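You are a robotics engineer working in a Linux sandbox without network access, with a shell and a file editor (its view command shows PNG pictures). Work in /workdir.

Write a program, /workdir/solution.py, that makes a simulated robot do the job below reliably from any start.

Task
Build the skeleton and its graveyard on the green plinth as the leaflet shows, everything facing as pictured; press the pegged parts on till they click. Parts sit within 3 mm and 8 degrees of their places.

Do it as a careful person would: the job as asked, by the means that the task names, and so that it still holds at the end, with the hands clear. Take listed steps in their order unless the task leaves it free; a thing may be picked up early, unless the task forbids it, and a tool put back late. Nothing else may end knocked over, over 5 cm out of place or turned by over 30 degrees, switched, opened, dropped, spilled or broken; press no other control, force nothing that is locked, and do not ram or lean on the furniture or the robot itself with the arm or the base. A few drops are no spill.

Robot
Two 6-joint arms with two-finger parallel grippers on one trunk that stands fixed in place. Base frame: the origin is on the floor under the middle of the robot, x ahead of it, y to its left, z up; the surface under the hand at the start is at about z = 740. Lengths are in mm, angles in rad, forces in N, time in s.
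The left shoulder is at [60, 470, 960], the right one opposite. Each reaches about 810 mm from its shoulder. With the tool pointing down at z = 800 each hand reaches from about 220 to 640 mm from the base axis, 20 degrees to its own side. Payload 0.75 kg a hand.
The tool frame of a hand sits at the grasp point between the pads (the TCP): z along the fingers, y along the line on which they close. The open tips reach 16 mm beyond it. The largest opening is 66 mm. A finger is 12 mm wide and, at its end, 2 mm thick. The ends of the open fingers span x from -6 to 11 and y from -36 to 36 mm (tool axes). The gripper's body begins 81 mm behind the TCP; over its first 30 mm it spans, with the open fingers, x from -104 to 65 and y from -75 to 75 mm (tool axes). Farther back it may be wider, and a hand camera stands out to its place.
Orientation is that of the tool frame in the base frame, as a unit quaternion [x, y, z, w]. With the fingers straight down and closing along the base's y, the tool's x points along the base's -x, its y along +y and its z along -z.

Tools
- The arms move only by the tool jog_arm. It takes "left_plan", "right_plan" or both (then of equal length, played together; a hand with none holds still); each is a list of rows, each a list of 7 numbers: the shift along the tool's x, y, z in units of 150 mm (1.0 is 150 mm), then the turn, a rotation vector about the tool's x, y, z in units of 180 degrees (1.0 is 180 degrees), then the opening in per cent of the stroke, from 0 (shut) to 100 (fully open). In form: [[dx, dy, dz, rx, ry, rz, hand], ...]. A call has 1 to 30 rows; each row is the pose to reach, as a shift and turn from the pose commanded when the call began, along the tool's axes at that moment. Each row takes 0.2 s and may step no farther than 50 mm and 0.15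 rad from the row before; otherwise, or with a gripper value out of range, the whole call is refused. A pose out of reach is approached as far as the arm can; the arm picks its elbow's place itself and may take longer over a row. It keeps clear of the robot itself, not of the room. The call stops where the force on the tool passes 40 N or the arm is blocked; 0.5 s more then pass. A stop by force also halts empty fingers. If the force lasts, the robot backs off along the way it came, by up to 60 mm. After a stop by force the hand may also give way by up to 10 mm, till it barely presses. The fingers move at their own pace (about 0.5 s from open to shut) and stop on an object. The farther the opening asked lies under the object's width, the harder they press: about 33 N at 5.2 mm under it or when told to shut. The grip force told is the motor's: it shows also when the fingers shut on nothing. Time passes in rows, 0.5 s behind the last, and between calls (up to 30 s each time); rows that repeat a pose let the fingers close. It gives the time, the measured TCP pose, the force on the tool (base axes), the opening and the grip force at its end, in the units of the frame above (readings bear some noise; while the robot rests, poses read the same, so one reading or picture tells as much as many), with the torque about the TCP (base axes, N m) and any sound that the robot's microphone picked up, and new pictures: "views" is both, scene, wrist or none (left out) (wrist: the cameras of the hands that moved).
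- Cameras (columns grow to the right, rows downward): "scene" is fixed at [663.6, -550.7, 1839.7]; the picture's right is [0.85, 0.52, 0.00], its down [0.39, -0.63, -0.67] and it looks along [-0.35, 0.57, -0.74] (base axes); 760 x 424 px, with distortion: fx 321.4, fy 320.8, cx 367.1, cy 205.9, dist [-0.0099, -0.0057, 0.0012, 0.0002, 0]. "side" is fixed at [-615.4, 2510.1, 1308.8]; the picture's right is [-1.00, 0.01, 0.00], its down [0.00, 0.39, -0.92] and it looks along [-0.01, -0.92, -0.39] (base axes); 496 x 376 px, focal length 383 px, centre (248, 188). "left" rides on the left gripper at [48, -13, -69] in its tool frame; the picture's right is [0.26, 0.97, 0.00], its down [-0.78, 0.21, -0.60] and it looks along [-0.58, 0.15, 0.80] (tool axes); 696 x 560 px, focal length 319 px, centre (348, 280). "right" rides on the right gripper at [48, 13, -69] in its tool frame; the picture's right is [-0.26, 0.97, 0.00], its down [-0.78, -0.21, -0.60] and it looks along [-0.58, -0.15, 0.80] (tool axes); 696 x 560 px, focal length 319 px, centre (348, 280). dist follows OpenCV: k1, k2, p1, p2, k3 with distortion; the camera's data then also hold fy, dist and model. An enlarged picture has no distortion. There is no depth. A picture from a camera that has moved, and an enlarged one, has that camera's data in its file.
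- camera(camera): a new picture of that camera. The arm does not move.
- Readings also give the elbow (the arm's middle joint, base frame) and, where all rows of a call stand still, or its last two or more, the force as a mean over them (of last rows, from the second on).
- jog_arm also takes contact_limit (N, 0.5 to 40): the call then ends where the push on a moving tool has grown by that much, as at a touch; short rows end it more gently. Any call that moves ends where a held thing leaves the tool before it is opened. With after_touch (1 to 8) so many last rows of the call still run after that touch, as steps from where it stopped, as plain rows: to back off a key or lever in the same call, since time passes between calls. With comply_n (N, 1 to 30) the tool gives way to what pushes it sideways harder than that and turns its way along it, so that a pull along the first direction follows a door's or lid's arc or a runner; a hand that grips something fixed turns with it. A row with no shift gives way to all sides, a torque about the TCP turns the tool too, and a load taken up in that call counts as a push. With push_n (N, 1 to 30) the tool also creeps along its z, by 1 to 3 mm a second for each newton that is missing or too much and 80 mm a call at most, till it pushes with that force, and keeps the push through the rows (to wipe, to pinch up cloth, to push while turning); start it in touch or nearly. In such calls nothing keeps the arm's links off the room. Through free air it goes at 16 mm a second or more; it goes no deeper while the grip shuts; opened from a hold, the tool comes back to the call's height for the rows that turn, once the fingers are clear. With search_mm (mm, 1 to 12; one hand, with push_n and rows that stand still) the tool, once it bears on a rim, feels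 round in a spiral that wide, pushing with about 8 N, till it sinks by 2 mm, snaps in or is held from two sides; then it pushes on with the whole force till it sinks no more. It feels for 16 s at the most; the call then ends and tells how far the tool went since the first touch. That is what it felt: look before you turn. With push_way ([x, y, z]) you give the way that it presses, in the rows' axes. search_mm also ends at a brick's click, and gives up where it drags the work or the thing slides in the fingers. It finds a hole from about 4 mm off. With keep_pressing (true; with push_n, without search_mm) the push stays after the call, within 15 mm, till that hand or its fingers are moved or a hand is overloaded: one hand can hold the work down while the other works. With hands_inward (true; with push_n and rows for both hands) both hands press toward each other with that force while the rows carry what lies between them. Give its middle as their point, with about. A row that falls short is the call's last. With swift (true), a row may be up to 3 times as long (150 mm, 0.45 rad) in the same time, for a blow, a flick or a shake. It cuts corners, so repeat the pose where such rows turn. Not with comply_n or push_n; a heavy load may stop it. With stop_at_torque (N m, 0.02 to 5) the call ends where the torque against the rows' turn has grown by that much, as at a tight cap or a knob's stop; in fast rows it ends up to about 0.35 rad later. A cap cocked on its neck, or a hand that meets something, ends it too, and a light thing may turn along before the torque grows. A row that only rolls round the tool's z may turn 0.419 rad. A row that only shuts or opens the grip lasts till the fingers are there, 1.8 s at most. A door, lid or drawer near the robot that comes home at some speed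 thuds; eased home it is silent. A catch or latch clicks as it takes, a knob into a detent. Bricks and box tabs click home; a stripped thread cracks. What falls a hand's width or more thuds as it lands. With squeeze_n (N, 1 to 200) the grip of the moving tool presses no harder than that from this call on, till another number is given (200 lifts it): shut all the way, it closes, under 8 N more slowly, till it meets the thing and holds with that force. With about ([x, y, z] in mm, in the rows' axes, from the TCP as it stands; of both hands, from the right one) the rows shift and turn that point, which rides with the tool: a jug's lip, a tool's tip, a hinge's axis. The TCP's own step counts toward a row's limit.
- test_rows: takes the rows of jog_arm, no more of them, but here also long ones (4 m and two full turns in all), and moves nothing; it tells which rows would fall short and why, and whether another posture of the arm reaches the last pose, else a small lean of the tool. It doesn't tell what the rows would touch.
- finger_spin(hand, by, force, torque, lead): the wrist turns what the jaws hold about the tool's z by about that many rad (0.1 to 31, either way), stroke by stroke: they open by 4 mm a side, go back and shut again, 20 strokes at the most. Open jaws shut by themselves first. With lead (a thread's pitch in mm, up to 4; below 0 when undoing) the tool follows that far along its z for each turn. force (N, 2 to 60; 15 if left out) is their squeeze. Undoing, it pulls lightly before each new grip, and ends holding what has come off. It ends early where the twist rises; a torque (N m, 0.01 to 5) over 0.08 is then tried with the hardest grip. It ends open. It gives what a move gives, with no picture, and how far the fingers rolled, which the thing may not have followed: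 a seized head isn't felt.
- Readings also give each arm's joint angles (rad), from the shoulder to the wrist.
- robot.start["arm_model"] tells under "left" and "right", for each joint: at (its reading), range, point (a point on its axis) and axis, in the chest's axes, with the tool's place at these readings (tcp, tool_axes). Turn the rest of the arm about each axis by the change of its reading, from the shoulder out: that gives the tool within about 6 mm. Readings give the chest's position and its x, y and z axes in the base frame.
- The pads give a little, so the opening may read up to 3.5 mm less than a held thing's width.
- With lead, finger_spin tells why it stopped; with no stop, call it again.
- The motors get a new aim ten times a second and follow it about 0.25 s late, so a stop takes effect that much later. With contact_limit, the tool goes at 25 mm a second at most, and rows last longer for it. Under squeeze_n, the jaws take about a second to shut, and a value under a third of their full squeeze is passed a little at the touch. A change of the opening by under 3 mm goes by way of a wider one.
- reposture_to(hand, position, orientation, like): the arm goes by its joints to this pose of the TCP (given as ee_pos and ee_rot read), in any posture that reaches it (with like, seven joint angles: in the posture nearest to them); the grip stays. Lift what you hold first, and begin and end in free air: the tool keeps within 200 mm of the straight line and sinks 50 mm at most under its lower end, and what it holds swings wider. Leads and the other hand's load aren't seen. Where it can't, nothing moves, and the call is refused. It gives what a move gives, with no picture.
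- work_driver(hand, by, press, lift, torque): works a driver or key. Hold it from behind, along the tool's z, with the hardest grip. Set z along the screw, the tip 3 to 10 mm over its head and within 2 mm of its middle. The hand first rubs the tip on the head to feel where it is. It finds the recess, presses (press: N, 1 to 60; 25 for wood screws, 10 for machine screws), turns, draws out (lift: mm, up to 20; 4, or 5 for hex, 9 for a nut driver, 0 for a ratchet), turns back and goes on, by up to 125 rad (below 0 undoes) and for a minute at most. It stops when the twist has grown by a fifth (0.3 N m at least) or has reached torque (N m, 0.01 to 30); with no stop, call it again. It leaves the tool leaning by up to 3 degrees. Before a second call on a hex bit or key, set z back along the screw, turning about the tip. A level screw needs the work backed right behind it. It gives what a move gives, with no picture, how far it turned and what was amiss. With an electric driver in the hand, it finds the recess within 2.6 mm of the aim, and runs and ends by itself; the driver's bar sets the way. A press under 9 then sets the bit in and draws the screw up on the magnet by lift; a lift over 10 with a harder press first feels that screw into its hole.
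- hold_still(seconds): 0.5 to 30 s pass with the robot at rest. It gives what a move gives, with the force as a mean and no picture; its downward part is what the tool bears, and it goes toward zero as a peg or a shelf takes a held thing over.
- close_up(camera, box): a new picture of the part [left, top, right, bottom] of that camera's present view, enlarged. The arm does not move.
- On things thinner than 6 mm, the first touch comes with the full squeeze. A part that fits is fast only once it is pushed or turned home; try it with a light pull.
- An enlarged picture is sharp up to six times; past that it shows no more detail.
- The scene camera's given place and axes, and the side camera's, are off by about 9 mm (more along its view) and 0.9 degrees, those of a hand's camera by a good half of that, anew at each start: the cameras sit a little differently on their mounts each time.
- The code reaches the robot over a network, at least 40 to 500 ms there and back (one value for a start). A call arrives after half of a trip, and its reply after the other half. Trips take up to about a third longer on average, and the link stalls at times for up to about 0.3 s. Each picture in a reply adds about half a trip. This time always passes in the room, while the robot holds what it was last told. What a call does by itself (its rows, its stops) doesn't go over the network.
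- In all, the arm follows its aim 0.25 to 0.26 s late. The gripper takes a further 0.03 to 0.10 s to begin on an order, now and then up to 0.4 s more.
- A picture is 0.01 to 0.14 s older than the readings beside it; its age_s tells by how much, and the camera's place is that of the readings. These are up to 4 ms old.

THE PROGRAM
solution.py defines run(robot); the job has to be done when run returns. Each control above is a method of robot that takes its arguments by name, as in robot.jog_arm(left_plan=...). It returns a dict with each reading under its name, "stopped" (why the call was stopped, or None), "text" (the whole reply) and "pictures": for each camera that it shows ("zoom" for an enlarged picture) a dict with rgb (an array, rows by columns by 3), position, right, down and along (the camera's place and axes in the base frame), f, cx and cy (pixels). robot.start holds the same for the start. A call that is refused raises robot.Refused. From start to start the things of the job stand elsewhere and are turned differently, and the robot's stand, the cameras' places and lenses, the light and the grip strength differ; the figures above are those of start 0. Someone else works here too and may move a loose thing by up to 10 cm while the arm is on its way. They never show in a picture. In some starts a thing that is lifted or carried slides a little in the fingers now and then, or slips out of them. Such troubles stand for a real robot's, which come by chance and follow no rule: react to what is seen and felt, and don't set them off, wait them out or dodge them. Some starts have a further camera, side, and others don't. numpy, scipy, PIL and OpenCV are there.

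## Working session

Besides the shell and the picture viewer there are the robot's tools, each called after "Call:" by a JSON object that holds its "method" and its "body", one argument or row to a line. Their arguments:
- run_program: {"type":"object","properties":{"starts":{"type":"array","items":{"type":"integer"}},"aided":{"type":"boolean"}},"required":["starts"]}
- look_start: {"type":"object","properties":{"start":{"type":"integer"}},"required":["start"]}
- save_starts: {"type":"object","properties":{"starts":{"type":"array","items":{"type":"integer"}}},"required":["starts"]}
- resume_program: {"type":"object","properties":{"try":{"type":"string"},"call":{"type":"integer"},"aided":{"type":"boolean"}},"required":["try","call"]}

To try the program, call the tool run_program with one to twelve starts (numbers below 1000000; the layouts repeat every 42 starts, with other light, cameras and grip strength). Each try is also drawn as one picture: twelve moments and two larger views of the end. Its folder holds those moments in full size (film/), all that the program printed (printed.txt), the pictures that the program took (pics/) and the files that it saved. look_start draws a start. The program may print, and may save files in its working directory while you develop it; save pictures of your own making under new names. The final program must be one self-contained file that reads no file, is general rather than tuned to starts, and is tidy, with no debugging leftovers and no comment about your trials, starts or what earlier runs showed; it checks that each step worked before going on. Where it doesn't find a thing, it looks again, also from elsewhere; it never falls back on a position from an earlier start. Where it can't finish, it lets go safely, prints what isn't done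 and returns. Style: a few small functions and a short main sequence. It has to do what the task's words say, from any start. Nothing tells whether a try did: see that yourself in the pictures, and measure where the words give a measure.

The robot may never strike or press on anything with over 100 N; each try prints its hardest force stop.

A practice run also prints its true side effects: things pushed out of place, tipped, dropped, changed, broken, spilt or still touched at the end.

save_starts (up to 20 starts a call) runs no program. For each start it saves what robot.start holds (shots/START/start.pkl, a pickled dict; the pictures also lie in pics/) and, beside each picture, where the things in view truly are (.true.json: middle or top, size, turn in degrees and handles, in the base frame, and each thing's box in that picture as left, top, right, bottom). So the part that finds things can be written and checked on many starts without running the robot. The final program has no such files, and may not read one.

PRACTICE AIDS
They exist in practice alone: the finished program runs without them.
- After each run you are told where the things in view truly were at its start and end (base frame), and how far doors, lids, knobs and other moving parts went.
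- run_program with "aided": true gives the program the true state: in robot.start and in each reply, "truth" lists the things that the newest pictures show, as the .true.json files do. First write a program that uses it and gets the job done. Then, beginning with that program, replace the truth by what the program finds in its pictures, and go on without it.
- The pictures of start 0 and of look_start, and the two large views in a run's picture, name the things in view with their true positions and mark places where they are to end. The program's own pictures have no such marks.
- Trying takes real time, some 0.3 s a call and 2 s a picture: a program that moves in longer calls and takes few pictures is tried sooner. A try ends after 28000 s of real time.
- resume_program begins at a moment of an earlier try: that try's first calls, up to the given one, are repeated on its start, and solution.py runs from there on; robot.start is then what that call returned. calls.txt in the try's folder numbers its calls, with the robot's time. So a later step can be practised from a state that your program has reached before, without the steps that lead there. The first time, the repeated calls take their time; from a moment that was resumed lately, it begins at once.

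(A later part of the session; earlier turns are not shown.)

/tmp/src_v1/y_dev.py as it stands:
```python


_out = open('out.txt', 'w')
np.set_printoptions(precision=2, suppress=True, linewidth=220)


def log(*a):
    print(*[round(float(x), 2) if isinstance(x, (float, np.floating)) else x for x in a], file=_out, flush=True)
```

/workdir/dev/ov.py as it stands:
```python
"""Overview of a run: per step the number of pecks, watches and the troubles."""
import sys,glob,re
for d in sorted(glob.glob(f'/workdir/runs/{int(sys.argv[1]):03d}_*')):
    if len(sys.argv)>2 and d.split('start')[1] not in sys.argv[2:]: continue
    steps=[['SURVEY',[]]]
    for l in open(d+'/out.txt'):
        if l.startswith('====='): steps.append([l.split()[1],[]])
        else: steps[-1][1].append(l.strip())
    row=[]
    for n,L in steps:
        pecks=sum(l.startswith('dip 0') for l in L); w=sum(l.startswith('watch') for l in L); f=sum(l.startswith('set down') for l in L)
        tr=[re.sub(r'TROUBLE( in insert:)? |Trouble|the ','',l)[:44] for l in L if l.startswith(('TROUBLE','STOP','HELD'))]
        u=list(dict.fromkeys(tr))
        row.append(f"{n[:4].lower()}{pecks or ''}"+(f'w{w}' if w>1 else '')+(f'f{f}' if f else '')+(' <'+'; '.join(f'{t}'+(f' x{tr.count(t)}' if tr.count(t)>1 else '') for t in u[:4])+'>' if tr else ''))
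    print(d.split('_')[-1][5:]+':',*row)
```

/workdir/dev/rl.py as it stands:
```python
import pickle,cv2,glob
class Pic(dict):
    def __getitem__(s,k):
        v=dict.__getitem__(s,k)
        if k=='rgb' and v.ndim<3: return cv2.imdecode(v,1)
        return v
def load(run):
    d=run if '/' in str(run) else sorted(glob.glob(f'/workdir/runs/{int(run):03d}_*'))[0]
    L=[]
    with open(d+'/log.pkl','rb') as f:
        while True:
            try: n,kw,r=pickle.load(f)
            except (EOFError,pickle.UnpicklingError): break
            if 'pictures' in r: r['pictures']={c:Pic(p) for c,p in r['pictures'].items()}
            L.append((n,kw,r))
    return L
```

```bash
cd /workdir; cat src/h_hands.py src/i_main.py src/y_dev.py
```

```text
# ---------------------------------------------------------------- taking and setting down

def locate(table, arm, thing, radius):
    """Measures where a thing that stands on the table is, with all that it bears; tells how far it has moved."""
    borne, was = table.borne_by(thing), level(thing.T)
    view = close_look(arm, np.concatenate([part.corners for part in borne]), 10 + 2 * radius)
    if thing.name in PEGGED:
        fit = recognise(table, view, thing, was, radius)
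    else:
        guesses = [was @ pose(turn=Z * a) for a in rad([-5, 0, 5])]
        fit = search(view, joined(borne, thing.T), guesses, radius, STANDING, table.others(*borne), keep=6, blur=5)[0]
    log('  locate', thing.name, fit.score, fit.length / thing.shape.radius, twist(inv(was) @ fit.T) * D)
    arm.robot.note('fit', name=thing.name, T=fit.T)  # DEV
    if fit.score < 0.45 or fit.length < 2 * thing.shape.radius:
        raise Lost(thing)
    thing.put(fit.T)
    return twist(inv(was) @ fit.T)


def sighted(table, arm, part, T, radius):
    """The part's pose as the hand's camera sees it, near T."""
    things = [Thing(other.shape, T @ inv(part.T) @ other.T) for other in table.others(part)]
    view = close_look(arm, apply(T, part.shape.corners), 10 + 2 * radius)
    fit = search(view, part.shape, [T], radius, STANDING, things, keep=3, blur=5)[0]
    log('  sighted', part.name, fit.score, twist(inv(T) @ fit.T) * D)
    arm.robot.note('fit', name=part.name, T=fit.T)  # DEV
    if fit.score < 0.33:
        raise Lost(part)
    return fit.T


def pinched(H, grasp):
    """The part's pose H in the hand, once the pads have centred and squared it."""
    off = twist(pose(-PAD) @ H @ grasp.T @ pose(PAD)) * [1, 0, 1, 0, 1, 0]
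    return nudged(pose(PAD), off) @ pose(-PAD) @ inv(grasp.T)


def take(table, arm, part, grasp):
    """Grips the part and lifts it a little."""
    arm.opening, arm.grasp = grasp.opening, grasp
    arm.travel(part.T @ grasp.T @ pose(-Z * (110 if part.name == 'plinth' else 65)), table.things)
    moved = locate(table, arm, part.stack[-1], 25)
    if norm(moved[:2]) > 18 or abs(moved[5]) > rad(12):
        raise Trouble(f'the {part.name} stands otherwise than was thought')
    T = sighted(table, arm, part, part.T, 4)
    arm.move(T @ grasp.T @ pose(-Z * 24), 2)
    T = sighted(table, arm, part, T, 4)
    arm.move(T @ grasp.T, 1, pace=10)
    H = pinched(inv(arm.tool) @ T, grasp)
    arm.grip(0)
    log('  width', arm.width, grasp.width, twist(H @ grasp.T)[:3])
    if abs(arm.width - grasp.width + 1.5) > 3.5:
        raise Lost(part)
    arm.held = part
    part.put(H, arm)
    arm.move(raised(arm.tool, 8 if part.name == 'plinth' else 18), pace=4, free=False)


def let_go(arm):
    arm.held = None
    arm.grip(min(OPEN, arm.grasp.width + 8))
    arm.move(arm.tool @ pose(-Z * 45), pace=10, free=False)


def low_way(table, arm, goal):
    """Joint readings that carry the held part over the goal, as low as the things on the way allow."""
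    part, start = arm.held, level(arm.held.T)
    turn, shift = twist(inv(start) @ goal)[5], goal[:3, 3] - start[:3, 3]
    for height, angle, lag in product((8, 35, 60, 85), (turn, turn - 2 * np.pi * np.sign(turn)), (1, 0.5, 2)):
        shares = eased(max(norm(shift) / 10, abs(angle) / 0.07, 1))
        poses = [pose(shift * s + Z * height) @ start @ pose(turn=Z * angle * s ** lag) @ inv(part.place) for s in [0, *shares]]
        path = arm.line(arm.tool, poses[0], 8) + [arm.aim(T) for T in poses]
        if (min(slack(arm.side, T) for T in poses) > 0.04 and abs(np.diff(path, axis=0)).max() < 0.5
                and gap(np.concatenate([apply(T, arm.points) for T in poses]), table.others(part)) > 10 and arm.allows(path)):
            log('  low way', height, angle, lag)
            return path


def set_down(table, arm, goal):
    """Stands the held part on the table at the goal."""
    part = arm.held
    path = low_way(table, arm, goal) if part.name == 'plinth' else None
    if path:
        arm.follow(path, free=False)
    else:
        arm.travel(raised(goal, 14) @ inv(part.place), table.things)
    arm.move(raised(goal, 7) @ inv(part.place), 1.5, pace=8)
    arm.move(raised(goal, -2.5) @ inv(part.place), pace=2, free=False)
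    log('  set down', twist(inv(goal) @ part.T) * D)
    part.put(level(part.T))
    let_go(arm)


def ferry(table, part, goals):
    """Takes a part that can stand to one of the goals on the table."""
    plan = table.plan(part, goals)
    if not plan:
        raise Trouble(f'no hand can move the {part.name}')
    arm, grasp, goal = plan
    take(table, arm, part, grasp)
    set_down(table, arm, goal)


# ---------------------------------------------------------------- fitting a part to its seat

def watching_pose(table, watcher, worker, seat, entry):
    """A pose from which the free arm's camera sees the seat well, from another side than the working hand's."""
    things, hover, joint = table.others(worker.held) + [DECK], worker.tool, apply(seat, Z * entry)
    blocks = [*things, hand(hover, worker.width + 4)]
    marks = apply(seat, np.r_[box(16, 16, 2, entry + 2), rim(16, 16, entry + 12)])
    own = unit(joint - (hover @ worker.nominal)[:3, 3])
    busy = np.concatenate([limb(worker.side, raised(hover, h)) for h in (-20, 20)])
    ranked = []
    for distance, slope, azimuth in product((210, 270, 340, 420), rad([45, 60, 72]), rad(np.arange(0, 360, 15))):
        way = slanted(azimuth, slope)
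        eye = joint - way * distance
        if norm(eye - SHOULDER[watcher.side]) < 720 and way[1] * watcher.outward < 0.1 and gap(eye[None], [DECK], 40) > 39:
            hidden = np.any([t.shape.hides(apply(inv(t.T), marks), apply(inv(t.T), eye)) for t in blocks], axis=0)
            hidden = hidden.mean() + DECK.shape.hides(apply(inv(DECK.T), marks - Z * 45), apply(inv(DECK.T), eye)).mean() / 3
            tried = sum(way @ other > 0.93 for other in table.tried)
            ranked.append((distance / 200 + 4 * hidden + 3 * (own @ way) ** 2 - slope + 2 * tried, distance, way, azimuth))
    for cost, distance, way, azimuth in sorted(ranked, key=lambda item: item[0]):
        poses = [tool_looking_at(watcher, joint, distance, way, azimuth + roll) for roll in rad(np.arange(0, 360, 30))]
        for T in sorted(poses, key=lambda T: abs(joints(watcher.side, T)[[3, 5]]).sum()):
            points = apply(T, hand_points(OPEN))
            if (slack(watcher.side, T) > 0.12 and points[:, 2].min() > TABLE + 30 and table.room(points, [DECK, *table.neighbours]) > 11
                    and gap(points, things[:-1]) > 25 and cdist(limb(watcher.side, T), busy).min() > 60 and watcher.way(T, blocks, 12)):
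                log('  watch', cost, distance, way, joints(watcher.side, T))
                table.tried.append(way)
                return T
    raise Trouble('no hand can watch the seat')


class Fitting:
    """A held part near its seat, as the cameras of both hands see it."""

    def __init__(self, table, arm, base, seat):
        self.table, self.arm, self.watcher, self.part = table, arm, table.other_arm(arm), arm.held
        self.base, self.seat, self.entry = base, seat, ENTRY[arm.held.name]
        self.built = table.borne_by(base.stack[-1])
        self.bases, self.model = {arm: base.T}, joined(self.built, base.T)

    @property
    def offset(self):
        """The part's pose in the frame of its seat."""
        return inv(self.bases[self.arm] @ self.seat) @ self.part.T

    @property
    def point(self):
        return self.part.T[:3, 3]

    @property
    def height(self):
        return self.offset[2, 3]

    def tool_at(self, height):
        return self.bases[self.arm] @ self.seat @ pose(Z * height) @ inv(self.part.place)

    def miss(self, height):
        """The shift, in the base's axes, that brings the part to that height over its seat."""
        return apply(self.bases[self.arm] @ self.seat, Z * height) - self.point

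    def hover(self, height):
        if norm(twist(self.offset)[3:]) > rad(1.5) or norm(self.miss(height)) > 7:
            self.arm.move(self.tool_at(height + 1), pace=3)
        for _ in range(4):
            if not -1 < self.height - height < 1.5:
                self.arm.nudge(self.point, self.miss(height), [0, 1, 4])

    def aim(self):
        """Moves sideways till the shoulder alone would lower the part into the mouth of its seat."""
        for k in range(7):
            miss, fall = self.miss(self.entry - 0.5), self.arm.levers(self.point)[:, 1]
            miss -= fall * miss[2] / fall[2]
            if norm(miss) < 0.5 + 0.08 * k:
                break
            self.arm.nudge(self.point, 0.85 * miss, [0, 4])
        log('    aimed', k, self.offset[:3, 3], norm(miss))

    def dip(self):
        """Lowers the part by the shoulder, with a few newtons at most."""
        arm, lever = self.arm, -self.arm.levers(self.point)[2, 1]
        for force in (0, 4, 6, 8):
            command, lead = arm.command.copy(), max(force * lever / STIFFNESS[1], (self.height - self.entry + 2.5) / lever)
            command[1] = arm.q[1] + arm.bias[1] + arm.band[1] + lead
            arm.ramp(command)
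            log('    dip', force, self.offset[:3, 3])
            if self.height < self.entry - 2.2 or arm.clicked:
                break

    def peck(self):
        """One try at the mouth of the seat; tells whether the part is in it."""
        self.hover(self.entry + 2.5)
        self.aim()
        self.measure()
        self.aim()
        self.dip()
        self.measure()
        return self.arm.clicked or (self.height < self.entry - 1.4 and norm(self.offset[:2, 3]) < 1.6)

    def press(self):
        """Pushes the part home, a pegged one till it clicks; tells whether it is there."""
        arm, pegged = self.arm, self.part.name in PEGGED
        if not arm.clicked:
            arm.nudge(self.point, self.miss(0), [0, 1, 4], free=False)
        for force in (2, 4, 6, 8, 11, 14, 17):
            if arm.clicked or (not pegged and force > 2 and self.height < 0.6) or self.height < -3 or norm(self.offset[:2, 3]) > 4:
                break
            arm.push(self.point, -Z * force)
            log('    press', force, twist(self.offset) * D, arm.force, arm.width)
        arm.push(self.point, 0 * Z)
        self.measure()
        return arm.clicked if pegged else abs(self.height) < 1.5 and norm(self.offset[:2, 3]) < 2

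    def blocks(self, eye, held):
        """What may hide the work from that hand's camera, apart from the work itself."""
        shift = self.bases[eye] @ inv(self.base.T)
        things = [Thing(thing.shape, shift @ thing.T) for thing in self.table.others(self.part, *self.built)]
        return things + [DECK, hand(held @ inv(self.part.place), self.arm.width + 3)] * (eye is self.watcher)

    def lock_on(self, eye, radius):
        """Finds the whole work roughly in a wide picture."""
        guess = self.bases.setdefault(eye, self.bases[self.arm])
        view = close_look(eye, apply(guess, self.model.corners), 10 + radius)
        fit = search(view, self.model, [guess @ pose(turn=Z * a) for a in rad([-3, 0, 3])], radius, (6, 6, 6, 0.02, 0.02, 0.05),
                     self.blocks(eye, self.part.T) + [self.part], axes=view.camera[:3, :2].T, keep=6, blur=5)[0]
        log('  lock', eye.side, fit.score, fit.length, twist(inv(guess) @ fit.T) * D)
        eye.robot.note('fit', name=self.base.name, T=fit.T)  # DEV
        if fit.score < 0.45 or fit.length < 150:
            raise Lost(self.base.stack[-1])
        self.bases[eye] = fit.T

    def feel(self):
        """Finds how the part sits in the fingers, where it may have slid or swung."""
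        arm, part = self.arm, self.part
        view = close_look(arm, part.corners, 30)
        guesses = [arm.tool @ pose(PAD, Y * a) @ pose(-PAD) @ part.place for a in rad(np.arange(-24, 25, 6))]
        same, other = (search(view, part.shape, some, radius, (3, 3, 3, 0.05, 0.05, 0.05), axes=arm.tool[:3, [0, 2]].T, keep=keep, blur=5)[0]
                       for some, radius, keep in (([part.T], 2, 1), (guesses, 12, 6)))
        log('  feel', same.score, other.score, same.evidence, other.evidence, twist(pose(-PAD) @ inv(arm.tool) @ other.T @ inv(part.place) @ pose(PAD)) * D)
        arm.robot.note('fit', name=part.name, T=other.T)  # DEV
        if other.score > 0.45 and other.evidence > 1.3 * same.evidence:
            part.put(pinched(inv(arm.tool) @ other.T, arm.grasp), arm)

    def measure(self, radius=3):
        """Finds the seat and the held part in the pictures of both hands."""
        arm, part, base = self.arm, self.part, self.base
        loose = np.array([radius / 2] * 3 + [0.015, 0.015, 0.03])
        state = Filter(np.r_[loose, 2, 0.8, 2, 0.02, 0.06, 0.02, loose])

        def poses(x):
            own, far = nudged(self.bases[arm], x), nudged(self.bases[self.watcher], x[12:])
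            held = arm.tool @ nudged(pose(PAD), x[6:]) @ pose(-PAD) @ part.place
            return own, held, far, far @ inv(own) @ held

        def find(view, j, shape, radius, things, floor):
            guess = poses(state.x)[j]
            fit = search(view, shape, [guess], radius, (3, 3, 3, 0.02, 0.02, 0.04), things, axes=view.camera[:3, :2].T, keep=3, blur=5)[0]
            good = fit.score > 0.38 and fit.length > 25
            good = good and state.update(lambda x: twist(inv(fit.T) @ poses(x)[j]), fit.noise(view, [floor] * 3 + [0.008] * 3))
            scores.append(f'{fit.score:.2f}' + ('' if good else '!'))  # DEV
            if shape is not self.model: arm.robot.note('fit', j=j, name=part.name if j % 2 else base.name, T=fit.T, guess=guess, back=int(j < 2 and 2 in views))  # DEV
            return good

        def around(j, shape, k):
            """All that may hide a thing from the camera that poses j and j + 1 are for."""
            now = poses(state.x)
            built = [Thing(thing.shape, now[j] @ inv(base.T) @ thing.T) for thing in self.built if k and thing.shape is not shape]
            return blocks[j] + built + [Thing(part.shape, now[j + 1])] * (shape is not part.shape)

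        views, blocks, found = {}, {}, {}
        scores = []  # DEV
        for j, eye in ((0, arm), (2, self.watcher)):
            T, held = poses(state.x)[j:j + 2]
            near = apply(T @ self.seat, box(70, 70, -25, 0))
            views[j], blocks[j] = close_look(eye, np.r_[apply(held, part.shape.corners), near], 6), self.blocks(eye, held)
            found[j] = find(views[j], j, self.model, radius, around(j, self.model, 0), 1)
            found[j] |= find(views[j], j, base.shape, 1.5, around(j, base.shape, 1), 0.2)
        for j, reach in ((2, radius + 2), (0, 2)):
            found[j + 1] = find(views[j], j + 1, part.shape, reach, around(j, part.shape, 1), 0.2)
        self.bases[arm], held, self.bases[self.watcher], _ = poses(state.x)
        part.put(inv(arm.tool) @ held, arm)
        log('  measure', twist(self.offset) * D, 'dH', state.x[6:12] * D, 'dB', state.x[:3], state.x[12:15], *scores)
        if not (found[2] and found[3] and (found[0] or found[1])):
            raise Trouble(f'the {part.name} and its seat cannot be made out')

    def insert(self):
        """Brings the part over its seat and works it in, watched from one side after the other; tells whether it is home."""
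        table, arm, watcher = self.table, self.arm, self.watcher
        arm.travel(self.tool_at(self.entry + 35), table.things)
        self.feel()
        self.lock_on(arm, 25)
        arm.move(self.tool_at(self.entry + 14), 2, pace=10)
        arm.clicked, watcher.opening = False, OPEN
        for _ in range(2):
            T = watching_pose(table, watcher, arm, self.base.T @ self.seat, self.entry)
            try:
                watcher.travel(T, [*table.things, hand(arm.tool, arm.width + 4)])
                self.lock_on(watcher, 25)
                self.measure(6)
                if any(self.peck() and self.press() for _ in range(6)):
                    return True
            except Trouble as trouble:
                log('  TROUBLE in insert:', trouble)
                if arm.clicked or arm.unsure or arm.width < arm.grasp.width / 2 - 1:
                    break
            arm.move(self.tool_at(self.entry + 14), pace=4, free=False)
        return arm.clicked


def fit_in(table, arm, base, seat):
    """Puts the held part into its seat on the base."""
    part, plinth = arm.held, base.stack[-1]
    seats = [inv(base.T) @ T for T in part.alike(base.T @ seat)]
    fitting = Fitting(table, arm, base, min(seats, key=lambda T: norm(twist(inv(arm.goal) @ base.T @ T)[3:])))
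    if not fitting.insert():
        raise Trouble(f'the {part.name} would not go in')
    part.put(seat, base)
    plinth.put(level(fitting.bases[arm] @ inv(base.T) @ plinth.T))
    let_go(arm)
    for eye in table.arms:  # DEV
        close_look(eye, apply(fitting.bases[eye] @ seat, part.shape.corners), 20)  # DEV
        arm.robot.note('placed', name=part.name, T=fitting.bases[eye] @ seat)  # DEV


# ---------------------------------------------------------------- the job

def recover(table, trouble):
    """Gets the hands clear after a trouble, and looks for what was lost."""
    lost = trouble.args[0] if isinstance(trouble, Lost) else None
    for arm in sorted(table.arms, key=lambda arm: arm.held is not None):
        if arm.held and arm.width < arm.grasp.width / 2 - 1:
            lost = arm.held
            lost.put(level(lost.T))
            arm.held = None
        if not arm.held and not arm.opening:
            let_go(arm)
    table.park(*table.arms)
    if lost:
        lost = lost.stack[-1]
        if lost.name in PEGGED:
            find_loose(table, [lost], lost.T[:2, 3])
        elif lost.name in ('plinth', *PACKED):
            find_large(table, lost, (view for _, view in tour(table, lost.T[:2, 3])))
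        else:
            raise SystemExit(f'dropped {lost.name}')  # DEV


def insist(table, step, *details):
    """Repeats a step till it tells that it is done."""
    trouble = None
    for _ in range(8):
        try:
            if trouble:
                recover(table, trouble)
            trouble = None
            if step(table, *details):
                return
        except Trouble as error:
            log('TROUBLE', repr(error))
            trouble = error
    raise trouble or Trouble('the tries ran out')


def bring_plinth(table):
    """Sets the plinth where both hands reach and see it well, after clearing that place."""
    plinth, = table.named('plinth')
    holders = [thing for thing in table.things if thing.name in PACKED]
    stations = [flat(max(310, table.mat[0, 0] + 65) + dx, dy, TABLE, FORWARD) for dx in (0, -20) for dy in (0, 20, -20, 40, -40)]
    station = Thing(PLINTH, max(stations, key=lambda T: gap(apply(T, PLINTH.some), holders, 20)))
    off = twist(inv(station.T) @ plinth.T)
    if norm(off[:2]) < 20 and abs(off[5]) < rad(8):
        return True
    for arm in table.arms:
        if arm.held:
            set_down(table, arm, table.free_goal(arm, [station]))
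    blockers = [thing for thing in table.things if thing.name in PEGGED and gap(thing.corners, [station]) < 15]
    if blockers:
        ferry(table, blockers[0], table.spots(blockers[0], [station]))
    else:
        ferry(table, plinth, [(station.T, 0)])


def add_part(table, part, base, seat):
    """Takes the part to its seat, by way of a handier place if need be."""
    arm = part.base
    if part.base is base:
        return True
    if arm not in table.arms:
        goals = [(T, 0) for T in part.alike(base.T @ seat)]
        plan = table.plan(part, goals, 5 if part.name in PEGGED and part not in table.ferried else np.inf)
        if not plan:
            ferry(table, part, table.spots(part))
            table.ferried.append(part)
            return False
        arm, grasp, arm.goal = plan
        take(table, arm, part, grasp)
    fit_in(table, arm, base, seat)
    return True


def build(table, todo):
    survey(table)
    insist(table, bring_plinth)
    while todo:
        name, base, seat = todo[0]
        checkpoint(table, name, todo)  # DEV
        part = next(part for part in table.named(name) if part.stack[-1].name != 'plinth')
        table.tried.clear()
        insist(table, add_part, part, table.named(base)[0], seat)
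        todo.pop(0)


_out = open('out.txt', 'w')
np.set_printoptions(precision=1, suppress=True, linewidth=220)


def log(*a):
    print(*[round(float(x), 2) if isinstance(x, (float, np.floating)) else x for x in a], file=_out, flush=True)


def said(reply):
    return ' | '.join(l for l in reply['text'].split('\n') if l and not l.startswith(('left_', 'right_', 'chest', 'clock')))[:400]

D = np.array([1, 1, 1, 57.3, 57.3, 57.3])
```

```bash
cd /workdir; python dev/ov.py 034 | cut -c1-260 | head -70
```

```text
10: survf3 fenc1 fenc3 cros1 grav1 cand1 pump1 rave1 pelv1 leg4 leg1w3 <leg and its seat cannot be made out x2; ('leg would not go in')> back1 ribc1 <STOP stopped in row 12 (right hand): arm was; ('stopped in row 12 (right hand): arm was bl> arm1 arm1w2 <plint
11: survf3 fenc1 fenc1 cros1 grav1 cand1 pump2 rave1 pelv1 leg2 leg1 back1 ribc1 arm1w3 <arm and its seat cannot be made out x2; ('arm would not go in')> arm2 skul2 hat1 <('hat stands otherwise than was thought')>
12: survf2 fenc2 fenc1 cros2 grav1 cand2w2 <candle and its seat cannot be made out> pump1 rave1f1 pelv1 leg3w3 <Lost(leg); leg and its seat cannot be made out x2; ('leg would not go in')> leg3 back1 ribc1 arm2 arm1 skul1 hat1
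13: survf3 fenc2 fenc1 cros1 grav1 cand1 pump1 rave1 pelv1 leg1 leg1 back1 ribc1 arm1 arm2 skul1w2 <skull and its seat cannot be made out> hat1 <Lost(hat)>
14: surv
5: survf3 fenc2 fenc1 cros1 grav1 cand1 pump1w2f1 <pumpkin and its seat cannot be made out; plinth; ('pumpkin would not go in'); Lost(plinth)>
6: survf1 fenc1 fenc1 cros1 grav1 cand1 pump1 rave1f1 pelv <STOP None [-1.2 -1.1  1.6  0.7  1.4 -1.2] [ ; ('arm could not get there')>
7: survf3 fenc1 fenc1 cros1 grav1 cand1 pump1 rave1f1 pelv1 legw16 <leg and its seat cannot be made out x16; ('leg would not go in') x8>
8: survf2 <Lost(pelvis) x6>
9: survf3 fenc1 fenc1 cros1 grav1 cand1 pump <('no hand can move pumpkin') x8>
```

View /workdir/runs/034_start10/film.png

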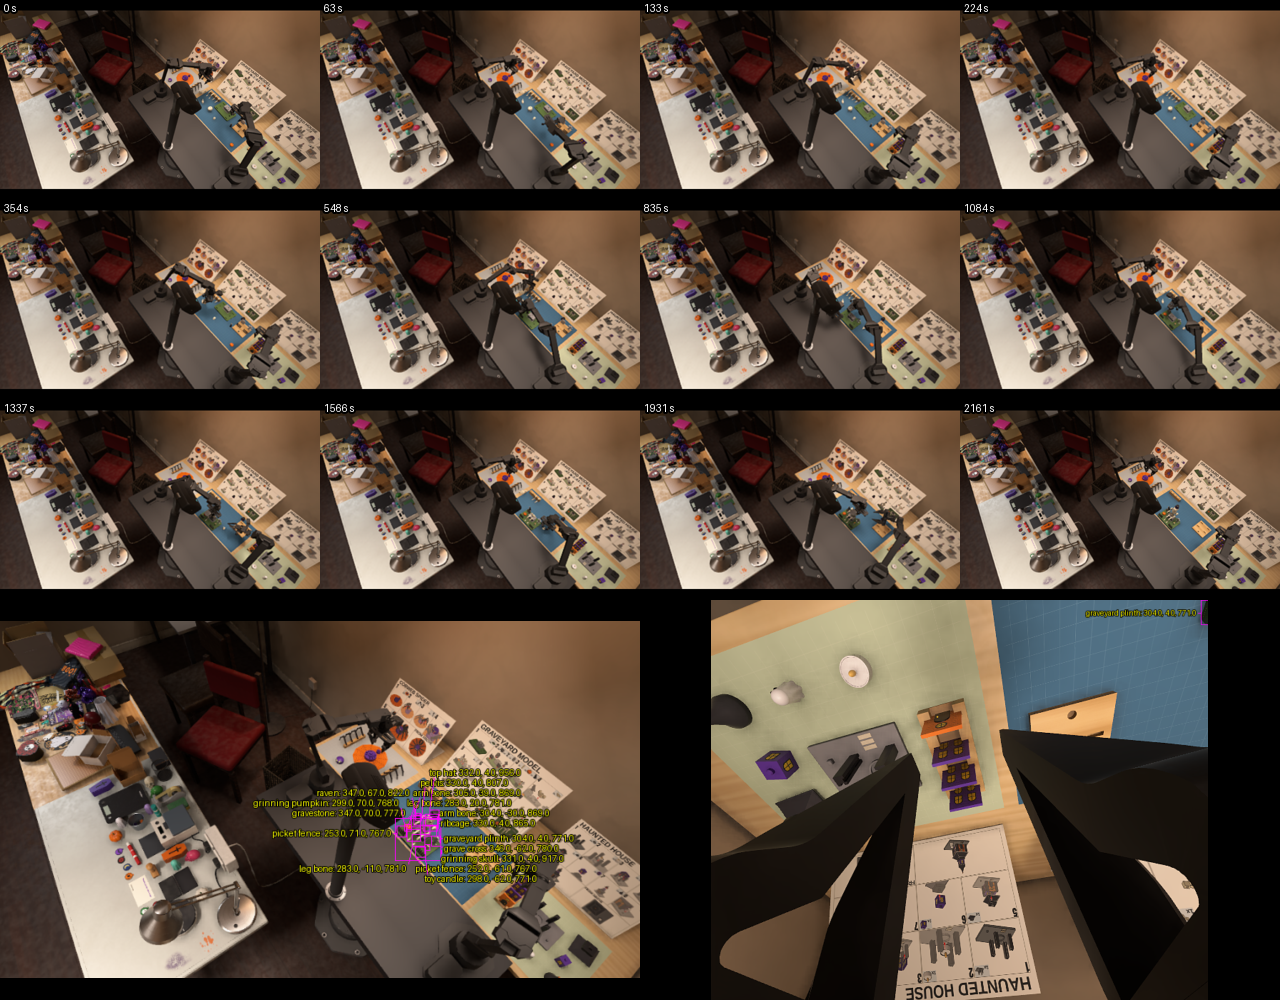

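```bash
cd /workdir; grep -n "pumpkin\|TROUBLE\|STOP\|HELD\|watch\|lock\|heard" runs/034_start5/out.txt | tail -42 | cut -c1-230; tail -30 runs/034_start5/out.txt | grep -v "^  File\|^    [a-z]" | cut -c1-200 | tail -8
```

```text
92:  watch 0.1 270 [-0.8 -0.5 -0.3] [-0.4 -0.5  1.  -0.8  1.7  2.8]
93:  lock left 0.73 1321.36 [ 3.5 -0.9  2.3 -0.1  0.1  0.2]
117:  lock right 0.87 433.61 [ 1.8 -2.3  0.5  0.1 -0.2 -0.1]
118:  watch 1.29 270 [-0.2 -0.9 -0.3] [-0.5 -0.8  1.7 -1.4  1.1  1.8]
119:  lock left 0.74 1276.98 [ 1.6  1.8  0.6  0.   0.3 -0. ]
135:  lock right 0.78 1260.93 [-0.3  0.1  0.4 -0.1 -0.1 -0.3]
136:  watch 0.79 270 [ 0.9  0.  -0.5] [-1.6 -0.6  1.1  0.9  1.2 -1.9]
137:  lock left 0.59 2003.14 [-0.3  0.6  0.6 -0.4  0.3  0.3]
154:  lock right 0.75 1069.82 [-0.6  0.5  0.2 -0.3 -0.4  0. ]
155:  watch 0.5 210 [-0.5 -0.8 -0.3] [-0.3 -0.6  1.3 -1.   1.4  2.3]
156:  lock left 0.63 1927.64 [2.2 1.2 2.  0.3 0.4 0.2]
173:  lock right 0.68 1095.41 [ 0.7 -0.7  0.2  0.  -0.  -0.1]
174:  watch 1.78 340 [ 0.6 -0.6 -0.5] [-1.8 -1.1  2.   1.4  1.  -0.6]
175:  lock left 0.67 2276.21 [-0.3  2.7 -0.8 -0.   0.3  0.5]
185:  plan pumpkin right cost 4.66 tilt -15 w 33 from [ 586.9 -133.3] goal [ 357.1 -218.9    0.8]
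186:  locate pumpkin 0.62 4.86 [-0.5 -0.4  0.2  0.3 -0.2  1.9]
187:  sighted pumpkin 0.6 [ 0.3  0.1  0.6  0.4 -0.7 -0.5]
188:  sighted pumpkin 0.63 [-0.6 -0.3 -0.2  0.2 -0.3  0.1]
191:  plan pumpkin right cost 2.07 tilt 0 w 33 from [ 359.2 -217.2] goal [300.8  62.2  -1.6]
192:  locate pumpkin 0.8 5.05 [ 0.2  1.2  1.4 -0.1 -0.1 -0.3]
193:  sighted pumpkin 0.73 [-0.   0.  -0.1  0.1 -0.  -0.1]
194:  sighted pumpkin 0.67 [ 0.2 -0.3 -0.1  0.1 -0.2 -0. ]
197:  lock right 0.72 538.66 [-2.   0.9 -0.2 -0.3 -0.1  0.2]
198:  watch 0.45 340 [-0.  -1.  -0.3] [ 0.  -1.1  2.3 -1.2  1.1  2.6]
199:  lock left 0.66 1637.49 [ 4.1 -0.6  1.5  0.3  0.2  0.1]
217:  TROUBLE in insert: the pumpkin and its seat cannot be made out
218:  watch 0.77 270 [-0.5 -0.8 -0.3] [-0.3 -0.7  1.5 -1.   1.4  2.4]
219:  lock left 0.27 2181.76 [ 2.6  1.4  3.  -0.9 -0.2  1.7]
220:  TROUBLE in insert: plinth
221:TROUBLE Trouble('the pumpkin would not go in')
222:      | heard: pop
224:  lock right 0.27 709.58 [-18.7  -9.1  16.   -0.3   0.1  -0.2]
225:TROUBLE Lost(plinth)
230:TROUBLE Trouble('there is no free way for the arm')
231:HELD BACK [-0.   0.1 -0.2 -0.   0.1 -0. ] right joints allow a turn about the tool's z of: [0.0, -1.92]
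232:TROUBLE Trouble('something held the arm back')
233:HELD BACK [-0.   0.1 -0.2 -0.   0.1 -0. ] right joints allow a turn about the tool's z of: [0.0, -1.92]
234:TROUBLE Trouble('something held the arm back')
235:HELD BACK [ 0.   0.1 -0.2 -0.   0.1 -0. ] right joints allow a turn about the tool's z of: [0.0, 0.0]
236:TROUBLE Trouble('something held the arm back')
237:HELD BACK [-0.   0.1 -0.2 -0.   0.1 -0. ] right joints allow a turn about the tool's z of: [4.014, -1.92]
238:TROUBLE Trouble('something held the arm back')
    ~~~~~~^^^^^^^^^^^^^^^^^^^^^^^^^^^^^^^^^^^^^^^^^^^^^^^^^^^
       ~~~~^^^^^^^^^^^^^^^^^
    ~~~~~~^^^^^^^^^^^^^^^^^^^^^^^^
           ~~~~~~~~~~~~~~^^
    ~~~~~~~~~~^^^^^^^^^^^^^^^^^^^^^^^^^^^^^^^^^^^^^^^^^^^^^
    ~~~~~~~~~~~^^^^^^
<run_path>.Trouble: something held the arm back
```

```bash
cd /workdir; sed -n 195,229p runs/034_start5/out.txt | cut -c1-200; cat dev/fits.py; cat dev/common.py dev/logw.py
```

```text
  width 32.7 33 [ 0.2 -0.  -0.9]
  feel 0.68 0.68 28.86 28.85 [-0.7 -0.8  0.1 -0.2  0.3  0.1]
  lock right 0.72 538.66 [-2.   0.9 -0.2 -0.3 -0.1  0.2]
  watch 0.45 340 [-0.  -1.  -0.3] [ 0.  -1.1  2.3 -1.2  1.1  2.6]
  lock left 0.66 1637.49 [ 4.1 -0.6  1.5  0.3  0.2  0.1]
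  measure [-0.   0.6 18.9  0.  -0.4  0.2] dH [ 0.  -1.6  0.   0.   0.2 -0.1] dB [-0.   0.5  0.8] [ 0.1 -0.1  0.1] 0.58 0.97 0.59 0.70 0.56 0.69
    aimed 2 [-1.2  1.  10.7] 0.55
  measure [-1.4  0.3 10.   0.1  0.1 -0.1] dH [-0.9  0.3  0.6 -0.3  0.   0.2] dB [-0.3 -0.1  0.1] [ 0.  -0.   0.1] 0.63 0.97 0.60 0.72 0.56 0.69
    aimed 0 [-1.4  0.3 10. ] 0.48
    dip 0 [ 0.9 -0.2  5.3]
    dip 4 [ 1.7 -1.2  0.3]
  measure [ 0.4 -0.1  0.2 -0.5 -0.6 -0.3] dH [-0.1 -0.   0.1  0.1 -0.2 -0.3] dB [ 1.1 -0.8  0. ] [ 0.1 -0.6  0.6] 0.66 0.96 0.59 0.64 0.51 0.67
    press 2 [-0.1 -0.  -0.6 -0.6 -0.6 -0.3] [-1.  -0.7  5.4] 32.7
    press 4 [-0.1  0.1 -0.6 -0.7 -0.6 -0.3] [1.2 0.4 8.2] 32.7
    press 6 [ 0.  -0.  -0.6 -0.9 -0.6 -0.4] [0.6 0.4 9.3] 32.7
    press 8 [-0.1 -0.1 -0.6 -1.1 -0.5 -0.5] [ 1.6  1.7 11.4] 32.7
    press 11 [ 0.  -0.1 -0.7 -1.4 -0.5 -0.6] [ 0.9  0.8 13.6] 32.7
    press 14 [-0.  -0.2 -0.7 -2.1 -0.3 -1. ] [ 1.   0.4 17.9] 32.7
    press 17 [ 0.2 -0.4 -0.7 -2.7  0.  -1.3] [-1.8 -8.4 20.2] 32.7
  measure [ 0.1 -0.4 -0.8 -2.4  0.2 -1.4] dH [ 0.   0.5  0.   0.5  0.1 -0. ] dB [ 0.5 -0.3 -0.1] [-0.  -0.5 -0.1] 0.63 0.97 0.57 0.64 0.49 0.58
    aimed 3 [-1.7  0.2 11.8] 0.5
  measure [-0.9  1.9 12.1 -0.6  0.6 -0.3] dH [ 0.8 -0.1 -0.7  0.  -1.  -0.3] dB [-0.6 -0.3  0.3] [-0.1 -0.6  0.3] 0.25! 0.53 0.28! 0.24! 0.50 0.58
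  TROUBLE in insert: the pumpkin and its seat cannot be made out
  watch 0.77 270 [-0.5 -0.8 -0.3] [-0.3 -0.7  1.5 -1.   1.4  2.4]
  lock left 0.27 2181.76 [ 2.6  1.4  3.  -0.9 -0.2  1.7]
  TROUBLE in insert: plinth
TROUBLE Trouble('the pumpkin would not go in')
      | heard: pop
  feel 0.41 0.58 7.7 21.06 [  1.1   0.1  -0.2  -0.  -18.2  -0.4]
  lock right 0.27 709.58 [-18.7  -9.1  16.   -0.3   0.1  -0.2]
TROUBLE Lost(plinth)
found plinth 0.7 22.61 [296.4   9.1 740.3  -0.3   0.2 -88. ]
   refused row 17: the arm would meet the other arm; short by 24.0 mm and 0.087 r
   refused row 16: the arm would meet the other arm; short by 9.0 mm and 0.035 ra
   refused row 17: the arm would meet the other arm; short by 28.0 mm and 0.105 r
from lib import *
def measures(run):
    """All hand pictures of a run, with the notes made after each and the label of the step."""
    Lg=load(run); cal=Calibration()
    base=Lg[0][2]
    if 'left' not in base['pictures']: base['pictures']={s:[r['pictures'][s] for n,kw,r in Lg if n=='camera' and kw['camera']==s][0] for s in('left','right')}
    arms={s:Arm(Dummy(base),s,cal) for s in('left','right')}
    out=[]; step='survey'
    class Lazy:
        def __getattr__(s,k):
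            if '_v' not in s.__dict__:
                a=s.arm; a.width=s.width; s.__dict__['_v']=a.view(s.pic)
            return getattr(s.__dict__['_v'],k)
    for n,kw,r in Lg:
        if n=='note':
            if kw['what']=='cal': cal.x,cal.P=kw['x'],kw['P']
            if kw['what']=='state':
                step=kw['label']
                for a,s in zip(arms.values(),kw['state'][2]): a.nominal=s[-1]
            if out and kw['what']!='state': out[-1-kw.get('back',0)].notes.append(kw)
        elif 'left_ee_pos' in r:
            for a in arms.values(): a.read(r)
        if n in('camera','close_up') and kw['camera'] in arms:
            a=arms[kw['camera']]; v=Lazy(); v.arm=a; v.pic=r['pictures'].get('zoom') or r['pictures'][kw['camera']]; v.notes=[]; v.side=a.side; v.q0=a.q; v.width=a.width; v.step=step; v.truth=r.get('truth'); out.append(v)
    return out
def shown(v,lines=True,k=.5,gamma=.8,label=' '):
    im=cv2.resize(bgr(v,gamma,' '),None,fx=k,fy=k,interpolation=cv2.INTER_AREA)
    F=[n for n in v.notes if n['what'] in('fit','placed')]
    if lines:
        for n,c in zip(F,((0,255,255),(255,0,255))): draw(im,v,SHAPES[n['name']],n['T'],c,k,others=[Thing(SHAPES[m['name']],m['T']) for m in F if m is not n])
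    im=im[::-1,::-1].copy(); cv2.putText(im,label,(4,14),0,.45,(0,255,0),1)
    return im
if __name__=='__main__':
    # fits.py 033_start2 gravestone [indices]
    ims=[]
    for a in sys.argv[1:]:
        run,step,*idx=a.split(':')
        V=[v for v in measures('/workdir/runs/'+run.replace('_','_start')) if v.step==step]
        if not idx: print(a,[f"{i}{v.side[0]}"+''.join(n['name'][:2] for n in v.notes if 'name' in n) for i,v in enumerate(V)][:60]); continue
        ims+=[shown(V[int(i.strip('r'))],'r' not in i,label=f'{run} {step} {i}') for i in idx[0].split(',')]
    if ims: mont(ims,cols=4,flip=False)

def things(reply):
    t = reply['truth']
    return t['things'] if isinstance(t, dict) else t

def true_pose(t):
    return flat(*t['centre'][:2], t['foot_top_z'][0], rad(t['yaw']))

NAMES = {'gravestone': 'gravestone', 'grave cross': 'cross', 'picket fence': 'fence', 'toy candle': 'candle', 'top hat': 'hat', 'leg bone': 'leg', 'graveyard plinth': 'plinth',
         'arm bone': 'arm', 'backbone': 'backbone', 'pelvis': 'pelvis', 'ribcage': 'ribcage', 'grinning skull': 'skull', 'raven': 'raven', 'grinning pumpkin': 'pumpkin'}

def checkpoint(table, label, todo):
    robot = table.arms[0].robot
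    arms = [(a.command, a.bias, a.band, a.unsure, a.opening, a.nominal) for a in table.arms]
    th = [(t.name, t.place, table.things.index(t.base) if t.base else None) for t in table.things]
    cal = table.arms[0].calibration
    robot.note('state', label=label, n=robot.n, state=(cal.x, cal.P, arms, th, table.mat, len(todo)))
    log('=====', label.upper(), 'call', robot.n, 'real', round(_time.time() - robot.t0))

def restore(robot, state):
    x, P, arms, th, mat, left = state
    robot.start['pictures'] = {s: robot.camera(camera=s)['pictures'][s] for s in ('left', 'right')}
    table = Table(robot); table.mat = mat
    cal = table.arms[0].calibration; cal.x, cal.P = x, P
    for a, s in zip(table.arms, arms): a.command, a.bias, a.band, a.unsure, a.opening, a.nominal = s
    table.things = [Part(n, T) for n, T, _ in th]
    for t, (_, _, b) in zip(table.things, th):
        if b is not None: t.base = table.things[b]
    robot.note('cal', x=cal.x, P=cal.P)
    return table, STEPS[len(STEPS) - left:]
import pickle as _pk, cv2 as _cv2, time as _time
class Logged:
    """Development wrapper: records every call and reply."""
    def __init__(s,robot):
        s._r=robot; s.start=robot.start; s.Refused=robot.Refused; s._f=open('log.pkl','wb'); s.n=0; s._put('start',{},robot.start)
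    def _put(s,name,kw,r):
        q=dict(r); q['pictures']={c:{**p,'rgb':_cv2.imencode('.jpg',p['rgb'],[_cv2.IMWRITE_JPEG_QUALITY,97,_cv2.IMWRITE_JPEG_SAMPLING_FACTOR,_cv2.IMWRITE_JPEG_SAMPLING_FACTOR_444])[1]} for c,p in r.get('pictures',{}).items()}
        _pk.dump((name,kw,q),s._f); s._f.flush()
    def note(s,what,**kw):
        _pk.dump(('note',dict(what=what,**kw),{}),s._f); s._f.flush()
    def __getattr__(s,name):
        def call(**kw):
            r=getattr(s._r,name)(**kw); s.n+=1; s._put(name,kw,r); return r
        return call
```

```bash
cd /workdir/dev; cat > t28.py <<'E'
import sys,re,collections
from rl import load
C=collections.Counter()
for s in sys.argv[1:]:
    L=load(f'/workdir/runs/034_start{s}'); k=0; step=''
    out=[]
    for n,kw,r in L:
        if n=='note':
            if kw['what']=='state': step=kw['label']
            continue
        k+=1
        for l in r.get('text','').split('\n'):
            if 'heard' in l: out.append(f'{k}:{n[:4]}:{step[:4]}:{l[7:30]}'); C[n,l]+=1
    print(s,out)
print(C)
E
python t28.py 5 10 11 2>&1 | cut -c1-700
```

```text
5 ['591:jog_:pump:pop']
10 ['569:jog_:pump:snap', '619:jog_:rave:snap', '679:jog_:pelv:snap', '918:jog_:back:snap', '979:jog_:ribc:snap', '1155:jog_:skul:snap', '1216:jog_:hat:snap']
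11 ['530:jog_:pump:snap', '588:jog_:rave:snap', '641:jog_:pelv:snap', '819:jog_:back:snap', '878:jog_:ribc:snap', '1115:jog_:skul:snap', '1172:jog_:hat:snap']
Counter({('jog_arm', 'heard: snap'): 14, ('jog_arm', 'heard: pop'): 1})
```

```bash
cd /workdir/dev; cat > t29.py <<'E'
import sys,re,collections
from rl import load
import numpy as np
L=load(f'/workdir/runs/034_start{sys.argv[1]}'); k=0; a,b=map(int,sys.argv[2:4])
for n,kw,r in L:
    if n=='note': continue
    if a<=k<=b:
        t=' | '.join(l for l in r.get('text','').split('\n') if l and not l.startswith(('left_','right_','chest','clock','left joints','right joints')))[:150]
        side=[s for s in('left','right') if s+'_plan' in kw]
        print(k,n,side,len(kw[side[0]+'_plan']) if side else kw.get('camera',''),r.get('clock'),*( [np.round(r[side[0]+'_ee_pos'],1),r[side[0]+'_contact_force'],r[side[0]+'_width']] if side and 'left_ee_pos' in r else []),t)
    k+=1
E
python t29.py 5 562 576; python t29.py 10 566 571
```

```text
562 jog_arm ['right'] 6 1021.5 [299.1  60.6 774.2] [0.6, 0.4, 9.3] 32.7 
563 jog_arm ['right'] 6 1023.4 [299.1  60.6 774.1] [1.6, 1.7, 11.4] 32.7 
564 jog_arm ['right'] 6 1025.2 [299.2  60.5 774. ] [0.9, 0.8, 13.6] 32.7 
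565 jog_arm ['right'] 6 1027.1 [299.3  60.3 773.8] [1.0, 0.4, 17.9] 32.7 
566 jog_arm ['right'] 6 1029.0 [299.3  59.9 773.6] [-1.8, -8.4, 20.2] 32.7 
567 jog_arm ['right'] 6 1030.8 [299.1  59.8 773.3] [-0.7, -1.1, -0.6] 32.7 
568 close_up [] right None 1.84 times; it has an f, cx and cy of its own
569 close_up [] left None 6.00 times; it has an f, cx and cy of its own
570 jog_arm ['right'] 10 1035.3 [297.1  57.  775.6] [0.4, 1.4, -4.1] 32.7 
571 jog_arm ['right'] 11 1038.2 [299.2  59.  779. ] [4.5, 10.6, -4.4] 32.7 
572 jog_arm ['right'] 9 1040.7 [299.8  60.2 784.3] [3.0, 7.4, -3.7] 32.7 
573 jog_arm ['right'] 7 1042.7 [299.9  60.7 784.2] [2.0, 4.4, -3.1] 32.7 
574 jog_arm ['right'] 7 1044.8 [298.1  59.6 783.1] [1.0, 2.6, -2.9] 32.7 
575 jog_arm ['right'] 7 1046.9 [298.9  62.1 786.5] [0.3, -0.4, -2.3] 32.7 
576 close_up [] right None 1.92 times; it has an f, cx and cy of its own
566 jog_arm ['right'] 8 1024.7 [302.7  59.6 781. ] [4.3, 9.4, -2.1] 32.7 
567 jog_arm ['right'] 6 1026.5 [302.8  58.2 779.9] [-2.2, -7.1, 1.3] 32.7 
568 jog_arm ['right'] 6 1028.4 [302.8  57.9 778.8] [4.4, 9.4, 7.6] 32.7 heard: snap
569 jog_arm ['right'] 6 1030.3 [302.5  57.1 778.7] [-3.7, -6.9, -1.1] 32.7 
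570 close_up [] right None 1.63 times; it has an f, cx and cy of its own
571 close_up [] left None 4.80 times; it has an f, cx and cy of its own
```

```bash
cd /workdir; for s in 6 9; do echo "--- $s"; awk '/===== (PELVIS|PUMPKIN)/{b=""} {b=b"\n"$0} END{print b}' runs/034_start$s/out.txt | grep -v "^  File\|^  *[~^]\|^Trace" | cut -c1-260 | awk '!s[$0]++' | head -24; done; echo --- 8; grep -v "^  File\|^  *[~^]\|^Trace\|gauge\|^  sight \|^    [a-z]" runs/034_start8/out.txt | cut -c1-160 | sed -n '3,40p'; echo --- 14; grep "gauge\|mount" runs/034_start14/out.txt | cut -c1-120
```

```text
--- 6

===== PELVIS call 589 real 1393
STOP None [-1.2 -1.1  1.6  0.7  1.4 -1.2] [ 2.7 -5.9 -0.9] left hand out of reach, approached as far as the arm can: row 6 (row 6: the arm would meet the other arm; short by 18.0 mm and 0.052 rad) | left joints allow a turn about the tool's z of: [0.0, -1.745]
TROUBLE Trouble('the arm could not get there')
   refused row 1: the arm would meet the other arm; short by 17.0 mm and 0.052 ra
    build(table, todo)
    insist(table, add_part, part, table.named(base)[0], seat)
    recover(table, trouble)
    table.park(*table.arms)
    arm.travel(arm.home, self.things)
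    self.settle()
    self.read(self.robot.reposture_to(hand=self.side, position=T[:3, 3].tolist(),
                                      orientation=Rotation.from_matrix(T[:3, :3]).as_quat().tolist()))
    r=getattr(s._r,name)(**kw); s.n+=1; s._put(name,kw,r); return r
Refused: it found no way there; nothing moved
--- 9

===== PUMPKIN call 547 real 1252
TROUBLE Trouble('no hand can move the pumpkin')
    build(table, todo)
    insist(table, add_part, part, table.named(base)[0], seat)
    raise trouble or Trouble('the tries ran out')
    if step(table, *details):
    ferry(table, part, table.spots(part))
    raise Trouble(f'no hand can move the {part.name}')
<run_path>.Trouble: no hand can move the pumpkin
--- 8
found tray 0.72 24.59 [ 438.5 -344.3  737.2   -0.    -0.4    0.6]
found rack 0.77 12.59 [493.5  64.2 740.4  -0.2  -0.5   0.4]
found ribcage [270.2   7.4 739.2   0.1  -0.2  66.6]
found pelvis [235.4 -88.6 740.3  -0.1   0.  -10.3]
found backbone [352.3  75.9 740.6   0.1   0.2 -32.4]
found skull [ 510.3  -51.5  743.3    0.5   -0.5 -164.9]
found pumpkin [ 325.8 -412.3  741.3    0.     0.3  142.3]
found raven [ 285.1 -232.9  739.7    0.    -0.5  166.4]
found hat [ 537.6 -494.3  742.3    0.8    0.3    7.3]
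  plan ribcage right cost 4.87 tilt 0 w 33 from [270.2   7.4] goal [ 277.6 -167.4    0. ]
  locate ribcage 0.79 9.63 [ 0.7  0.4 -1.7 -0.3  0.2 -0. ]
  sighted ribcage 0.77 [-0.2  0.1 -0.   0.   0.   0. ]
  sighted ribcage 0.71 [ 0.2  0.2 -0.1  0.  -0.1 -0. ]
  width 31.0 33 [ 0.7  0.  -0. ]
  set down [ 0.4  0.3 -0.8 -0.  -0.3 -0. ]
  plan pelvis right cost 3.69 tilt 0 w 18 from [235.4 -88.6] goal [ 309.8 -303.2   -2.4]
  locate pelvis 0.0 0.0 [0. 0. 0. 0. 0. 0.]
TROUBLE Lost(pelvis)
found pelvis [236.2 -89.5 740.5  -0.2   0.  -10.2]
  plan backbone left cost 1.67 tilt 0 w 20 from [352.3  75.9] goal [353.4 136.4   0. ]
  locate backbone 0.72 5.89 [-0.1  0.1  0.1  0.1  0.3 -0.6]
  sighted backbone 0.6 [ 0.1  0.  -0.7 -0.   0.3  0. ]
  sighted backbone 0.59 [-0.1  0.3 -0.2 -0.1  0.1  0.1]
  width 18.0 20 [-0.4  0.  -0.5]
  set down [ 1.2 -1.5 -0.8 -0.1 -0.   0.1]
  plan pelvis right cost 3.64 tilt 0 w 18 from [236.2 -89.5] goal [ 309.8 -303.2   -2.4]
  locate pelvis 0.0 0.0 [0. 0. 0. 0. 0. 0.]
TROUBLE Lost(pelvis)
found pelvis [235.7 -89.6 740.6  -0.4   0.1 -10.2]
  plan pelvis right cost 3.65 tilt 0 w 18 from [235.7 -89.6] goal [ 309.8 -303.2   -2.4]
  locate pelvis 0.0 0.0 [ 0.  0.  0.  0.  0. -0.]
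TROUBLE Lost(pelvis)
found pelvis [236.  -89.3 740.5  -0.4   0.1 -10.2]
  plan pelvis right cost 3.66 tilt 0 w 18 from [236.  -89.3] goal [ 309.8 -303.2   -2.4]
  locate pelvis 0.0 0.0 [0. 0. 0. 0. 0. 0.]
TROUBLE Lost(pelvis)
found pelvis [235.7 -89.4 740.4  -0.4   0.1 -10.2]
  plan pelvis right cost 3.67 tilt 0 w 18 from [235.7 -89.4] goal [ 309.8 -303.2   -2.4]
--- 14
mount left 0.92 [11.6 -5.3 -8.1  0.  -0.  -0. ]
mount right 0.97 [ 0.8 -0.9  2.6 -0.  -0.   0. ]
gauge right 0.77 True 0.05 [ 453.8 -102.9  740.    -0.    -0.  -102. ]
gauge right 0.82 True 1.9 [ 457.2 -107.2  740.1    0.     0.  -104. ]
gauge right 0.82 True 1.66 [ 456.5 -104.2  740.2   -0.     0.  -103.5]
gauge right 0.83 True 1.9 [ 458.1 -104.7  739.9   -0.    -0.1 -103.7]
gauge right 0.87 True 1.37 [ 458.5 -104.7  740.    -0.1    0.  -103.8]
gauge right 0.85 True 1.02 [ 458.3 -103.9  739.9   -0.1    0.  -103.7]
gauge right 0.9 True 3.14 [ 457.5 -103.9  740.     0.1   -0.  -103.7]
gauge left 0.46 False 3.14 [ 469.7  -82.   738.8    1.9   -0.1 -110.9]
gauge left 0.46 False 3.14 [ 480.5  -93.4  737.6    3.7   -3.3 -112.9]
gauge left 0.44 False 3.14 [ 456.3  -80.1  732.4    0.6   -0.6 -111.6]
gauge left 0.44 False 3.14 [ 462.5  -56.9  727.4    2.8   -1.2 -107.8]
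gauge left 0.4 False 3.14 [ 451.5  -53.4  733.5    1.    -1.  -108.8]
gauge left 0.49 False 3.14 [ 463.8  -93.6  727.7    4.9   -1.7 -112.4]
gauge left 0.56 False 3.14 [ 476.6  -70.3  726.2    1.7    1.3 -108.1]
gauge left 0.78 True 7.61 [ 459.9 -106.2  740.3    0.5    0.3 -103.8]
gauge left 0.8 True 5.66 [ 461.2 -107.9  740.     0.1    0.  -104.1]
gauge left 0.86 True 8.95 [ 458.5 -105.5  739.7    0.     0.3 -103.8]
gauge left 0.86 True 11.46 [ 459.1 -107.9  740.     0.     0.  -103.9]
gauge left 0.78 True 16.22 [ 460.2 -107.6  740.6    0.2    0.1 -103.7]
```

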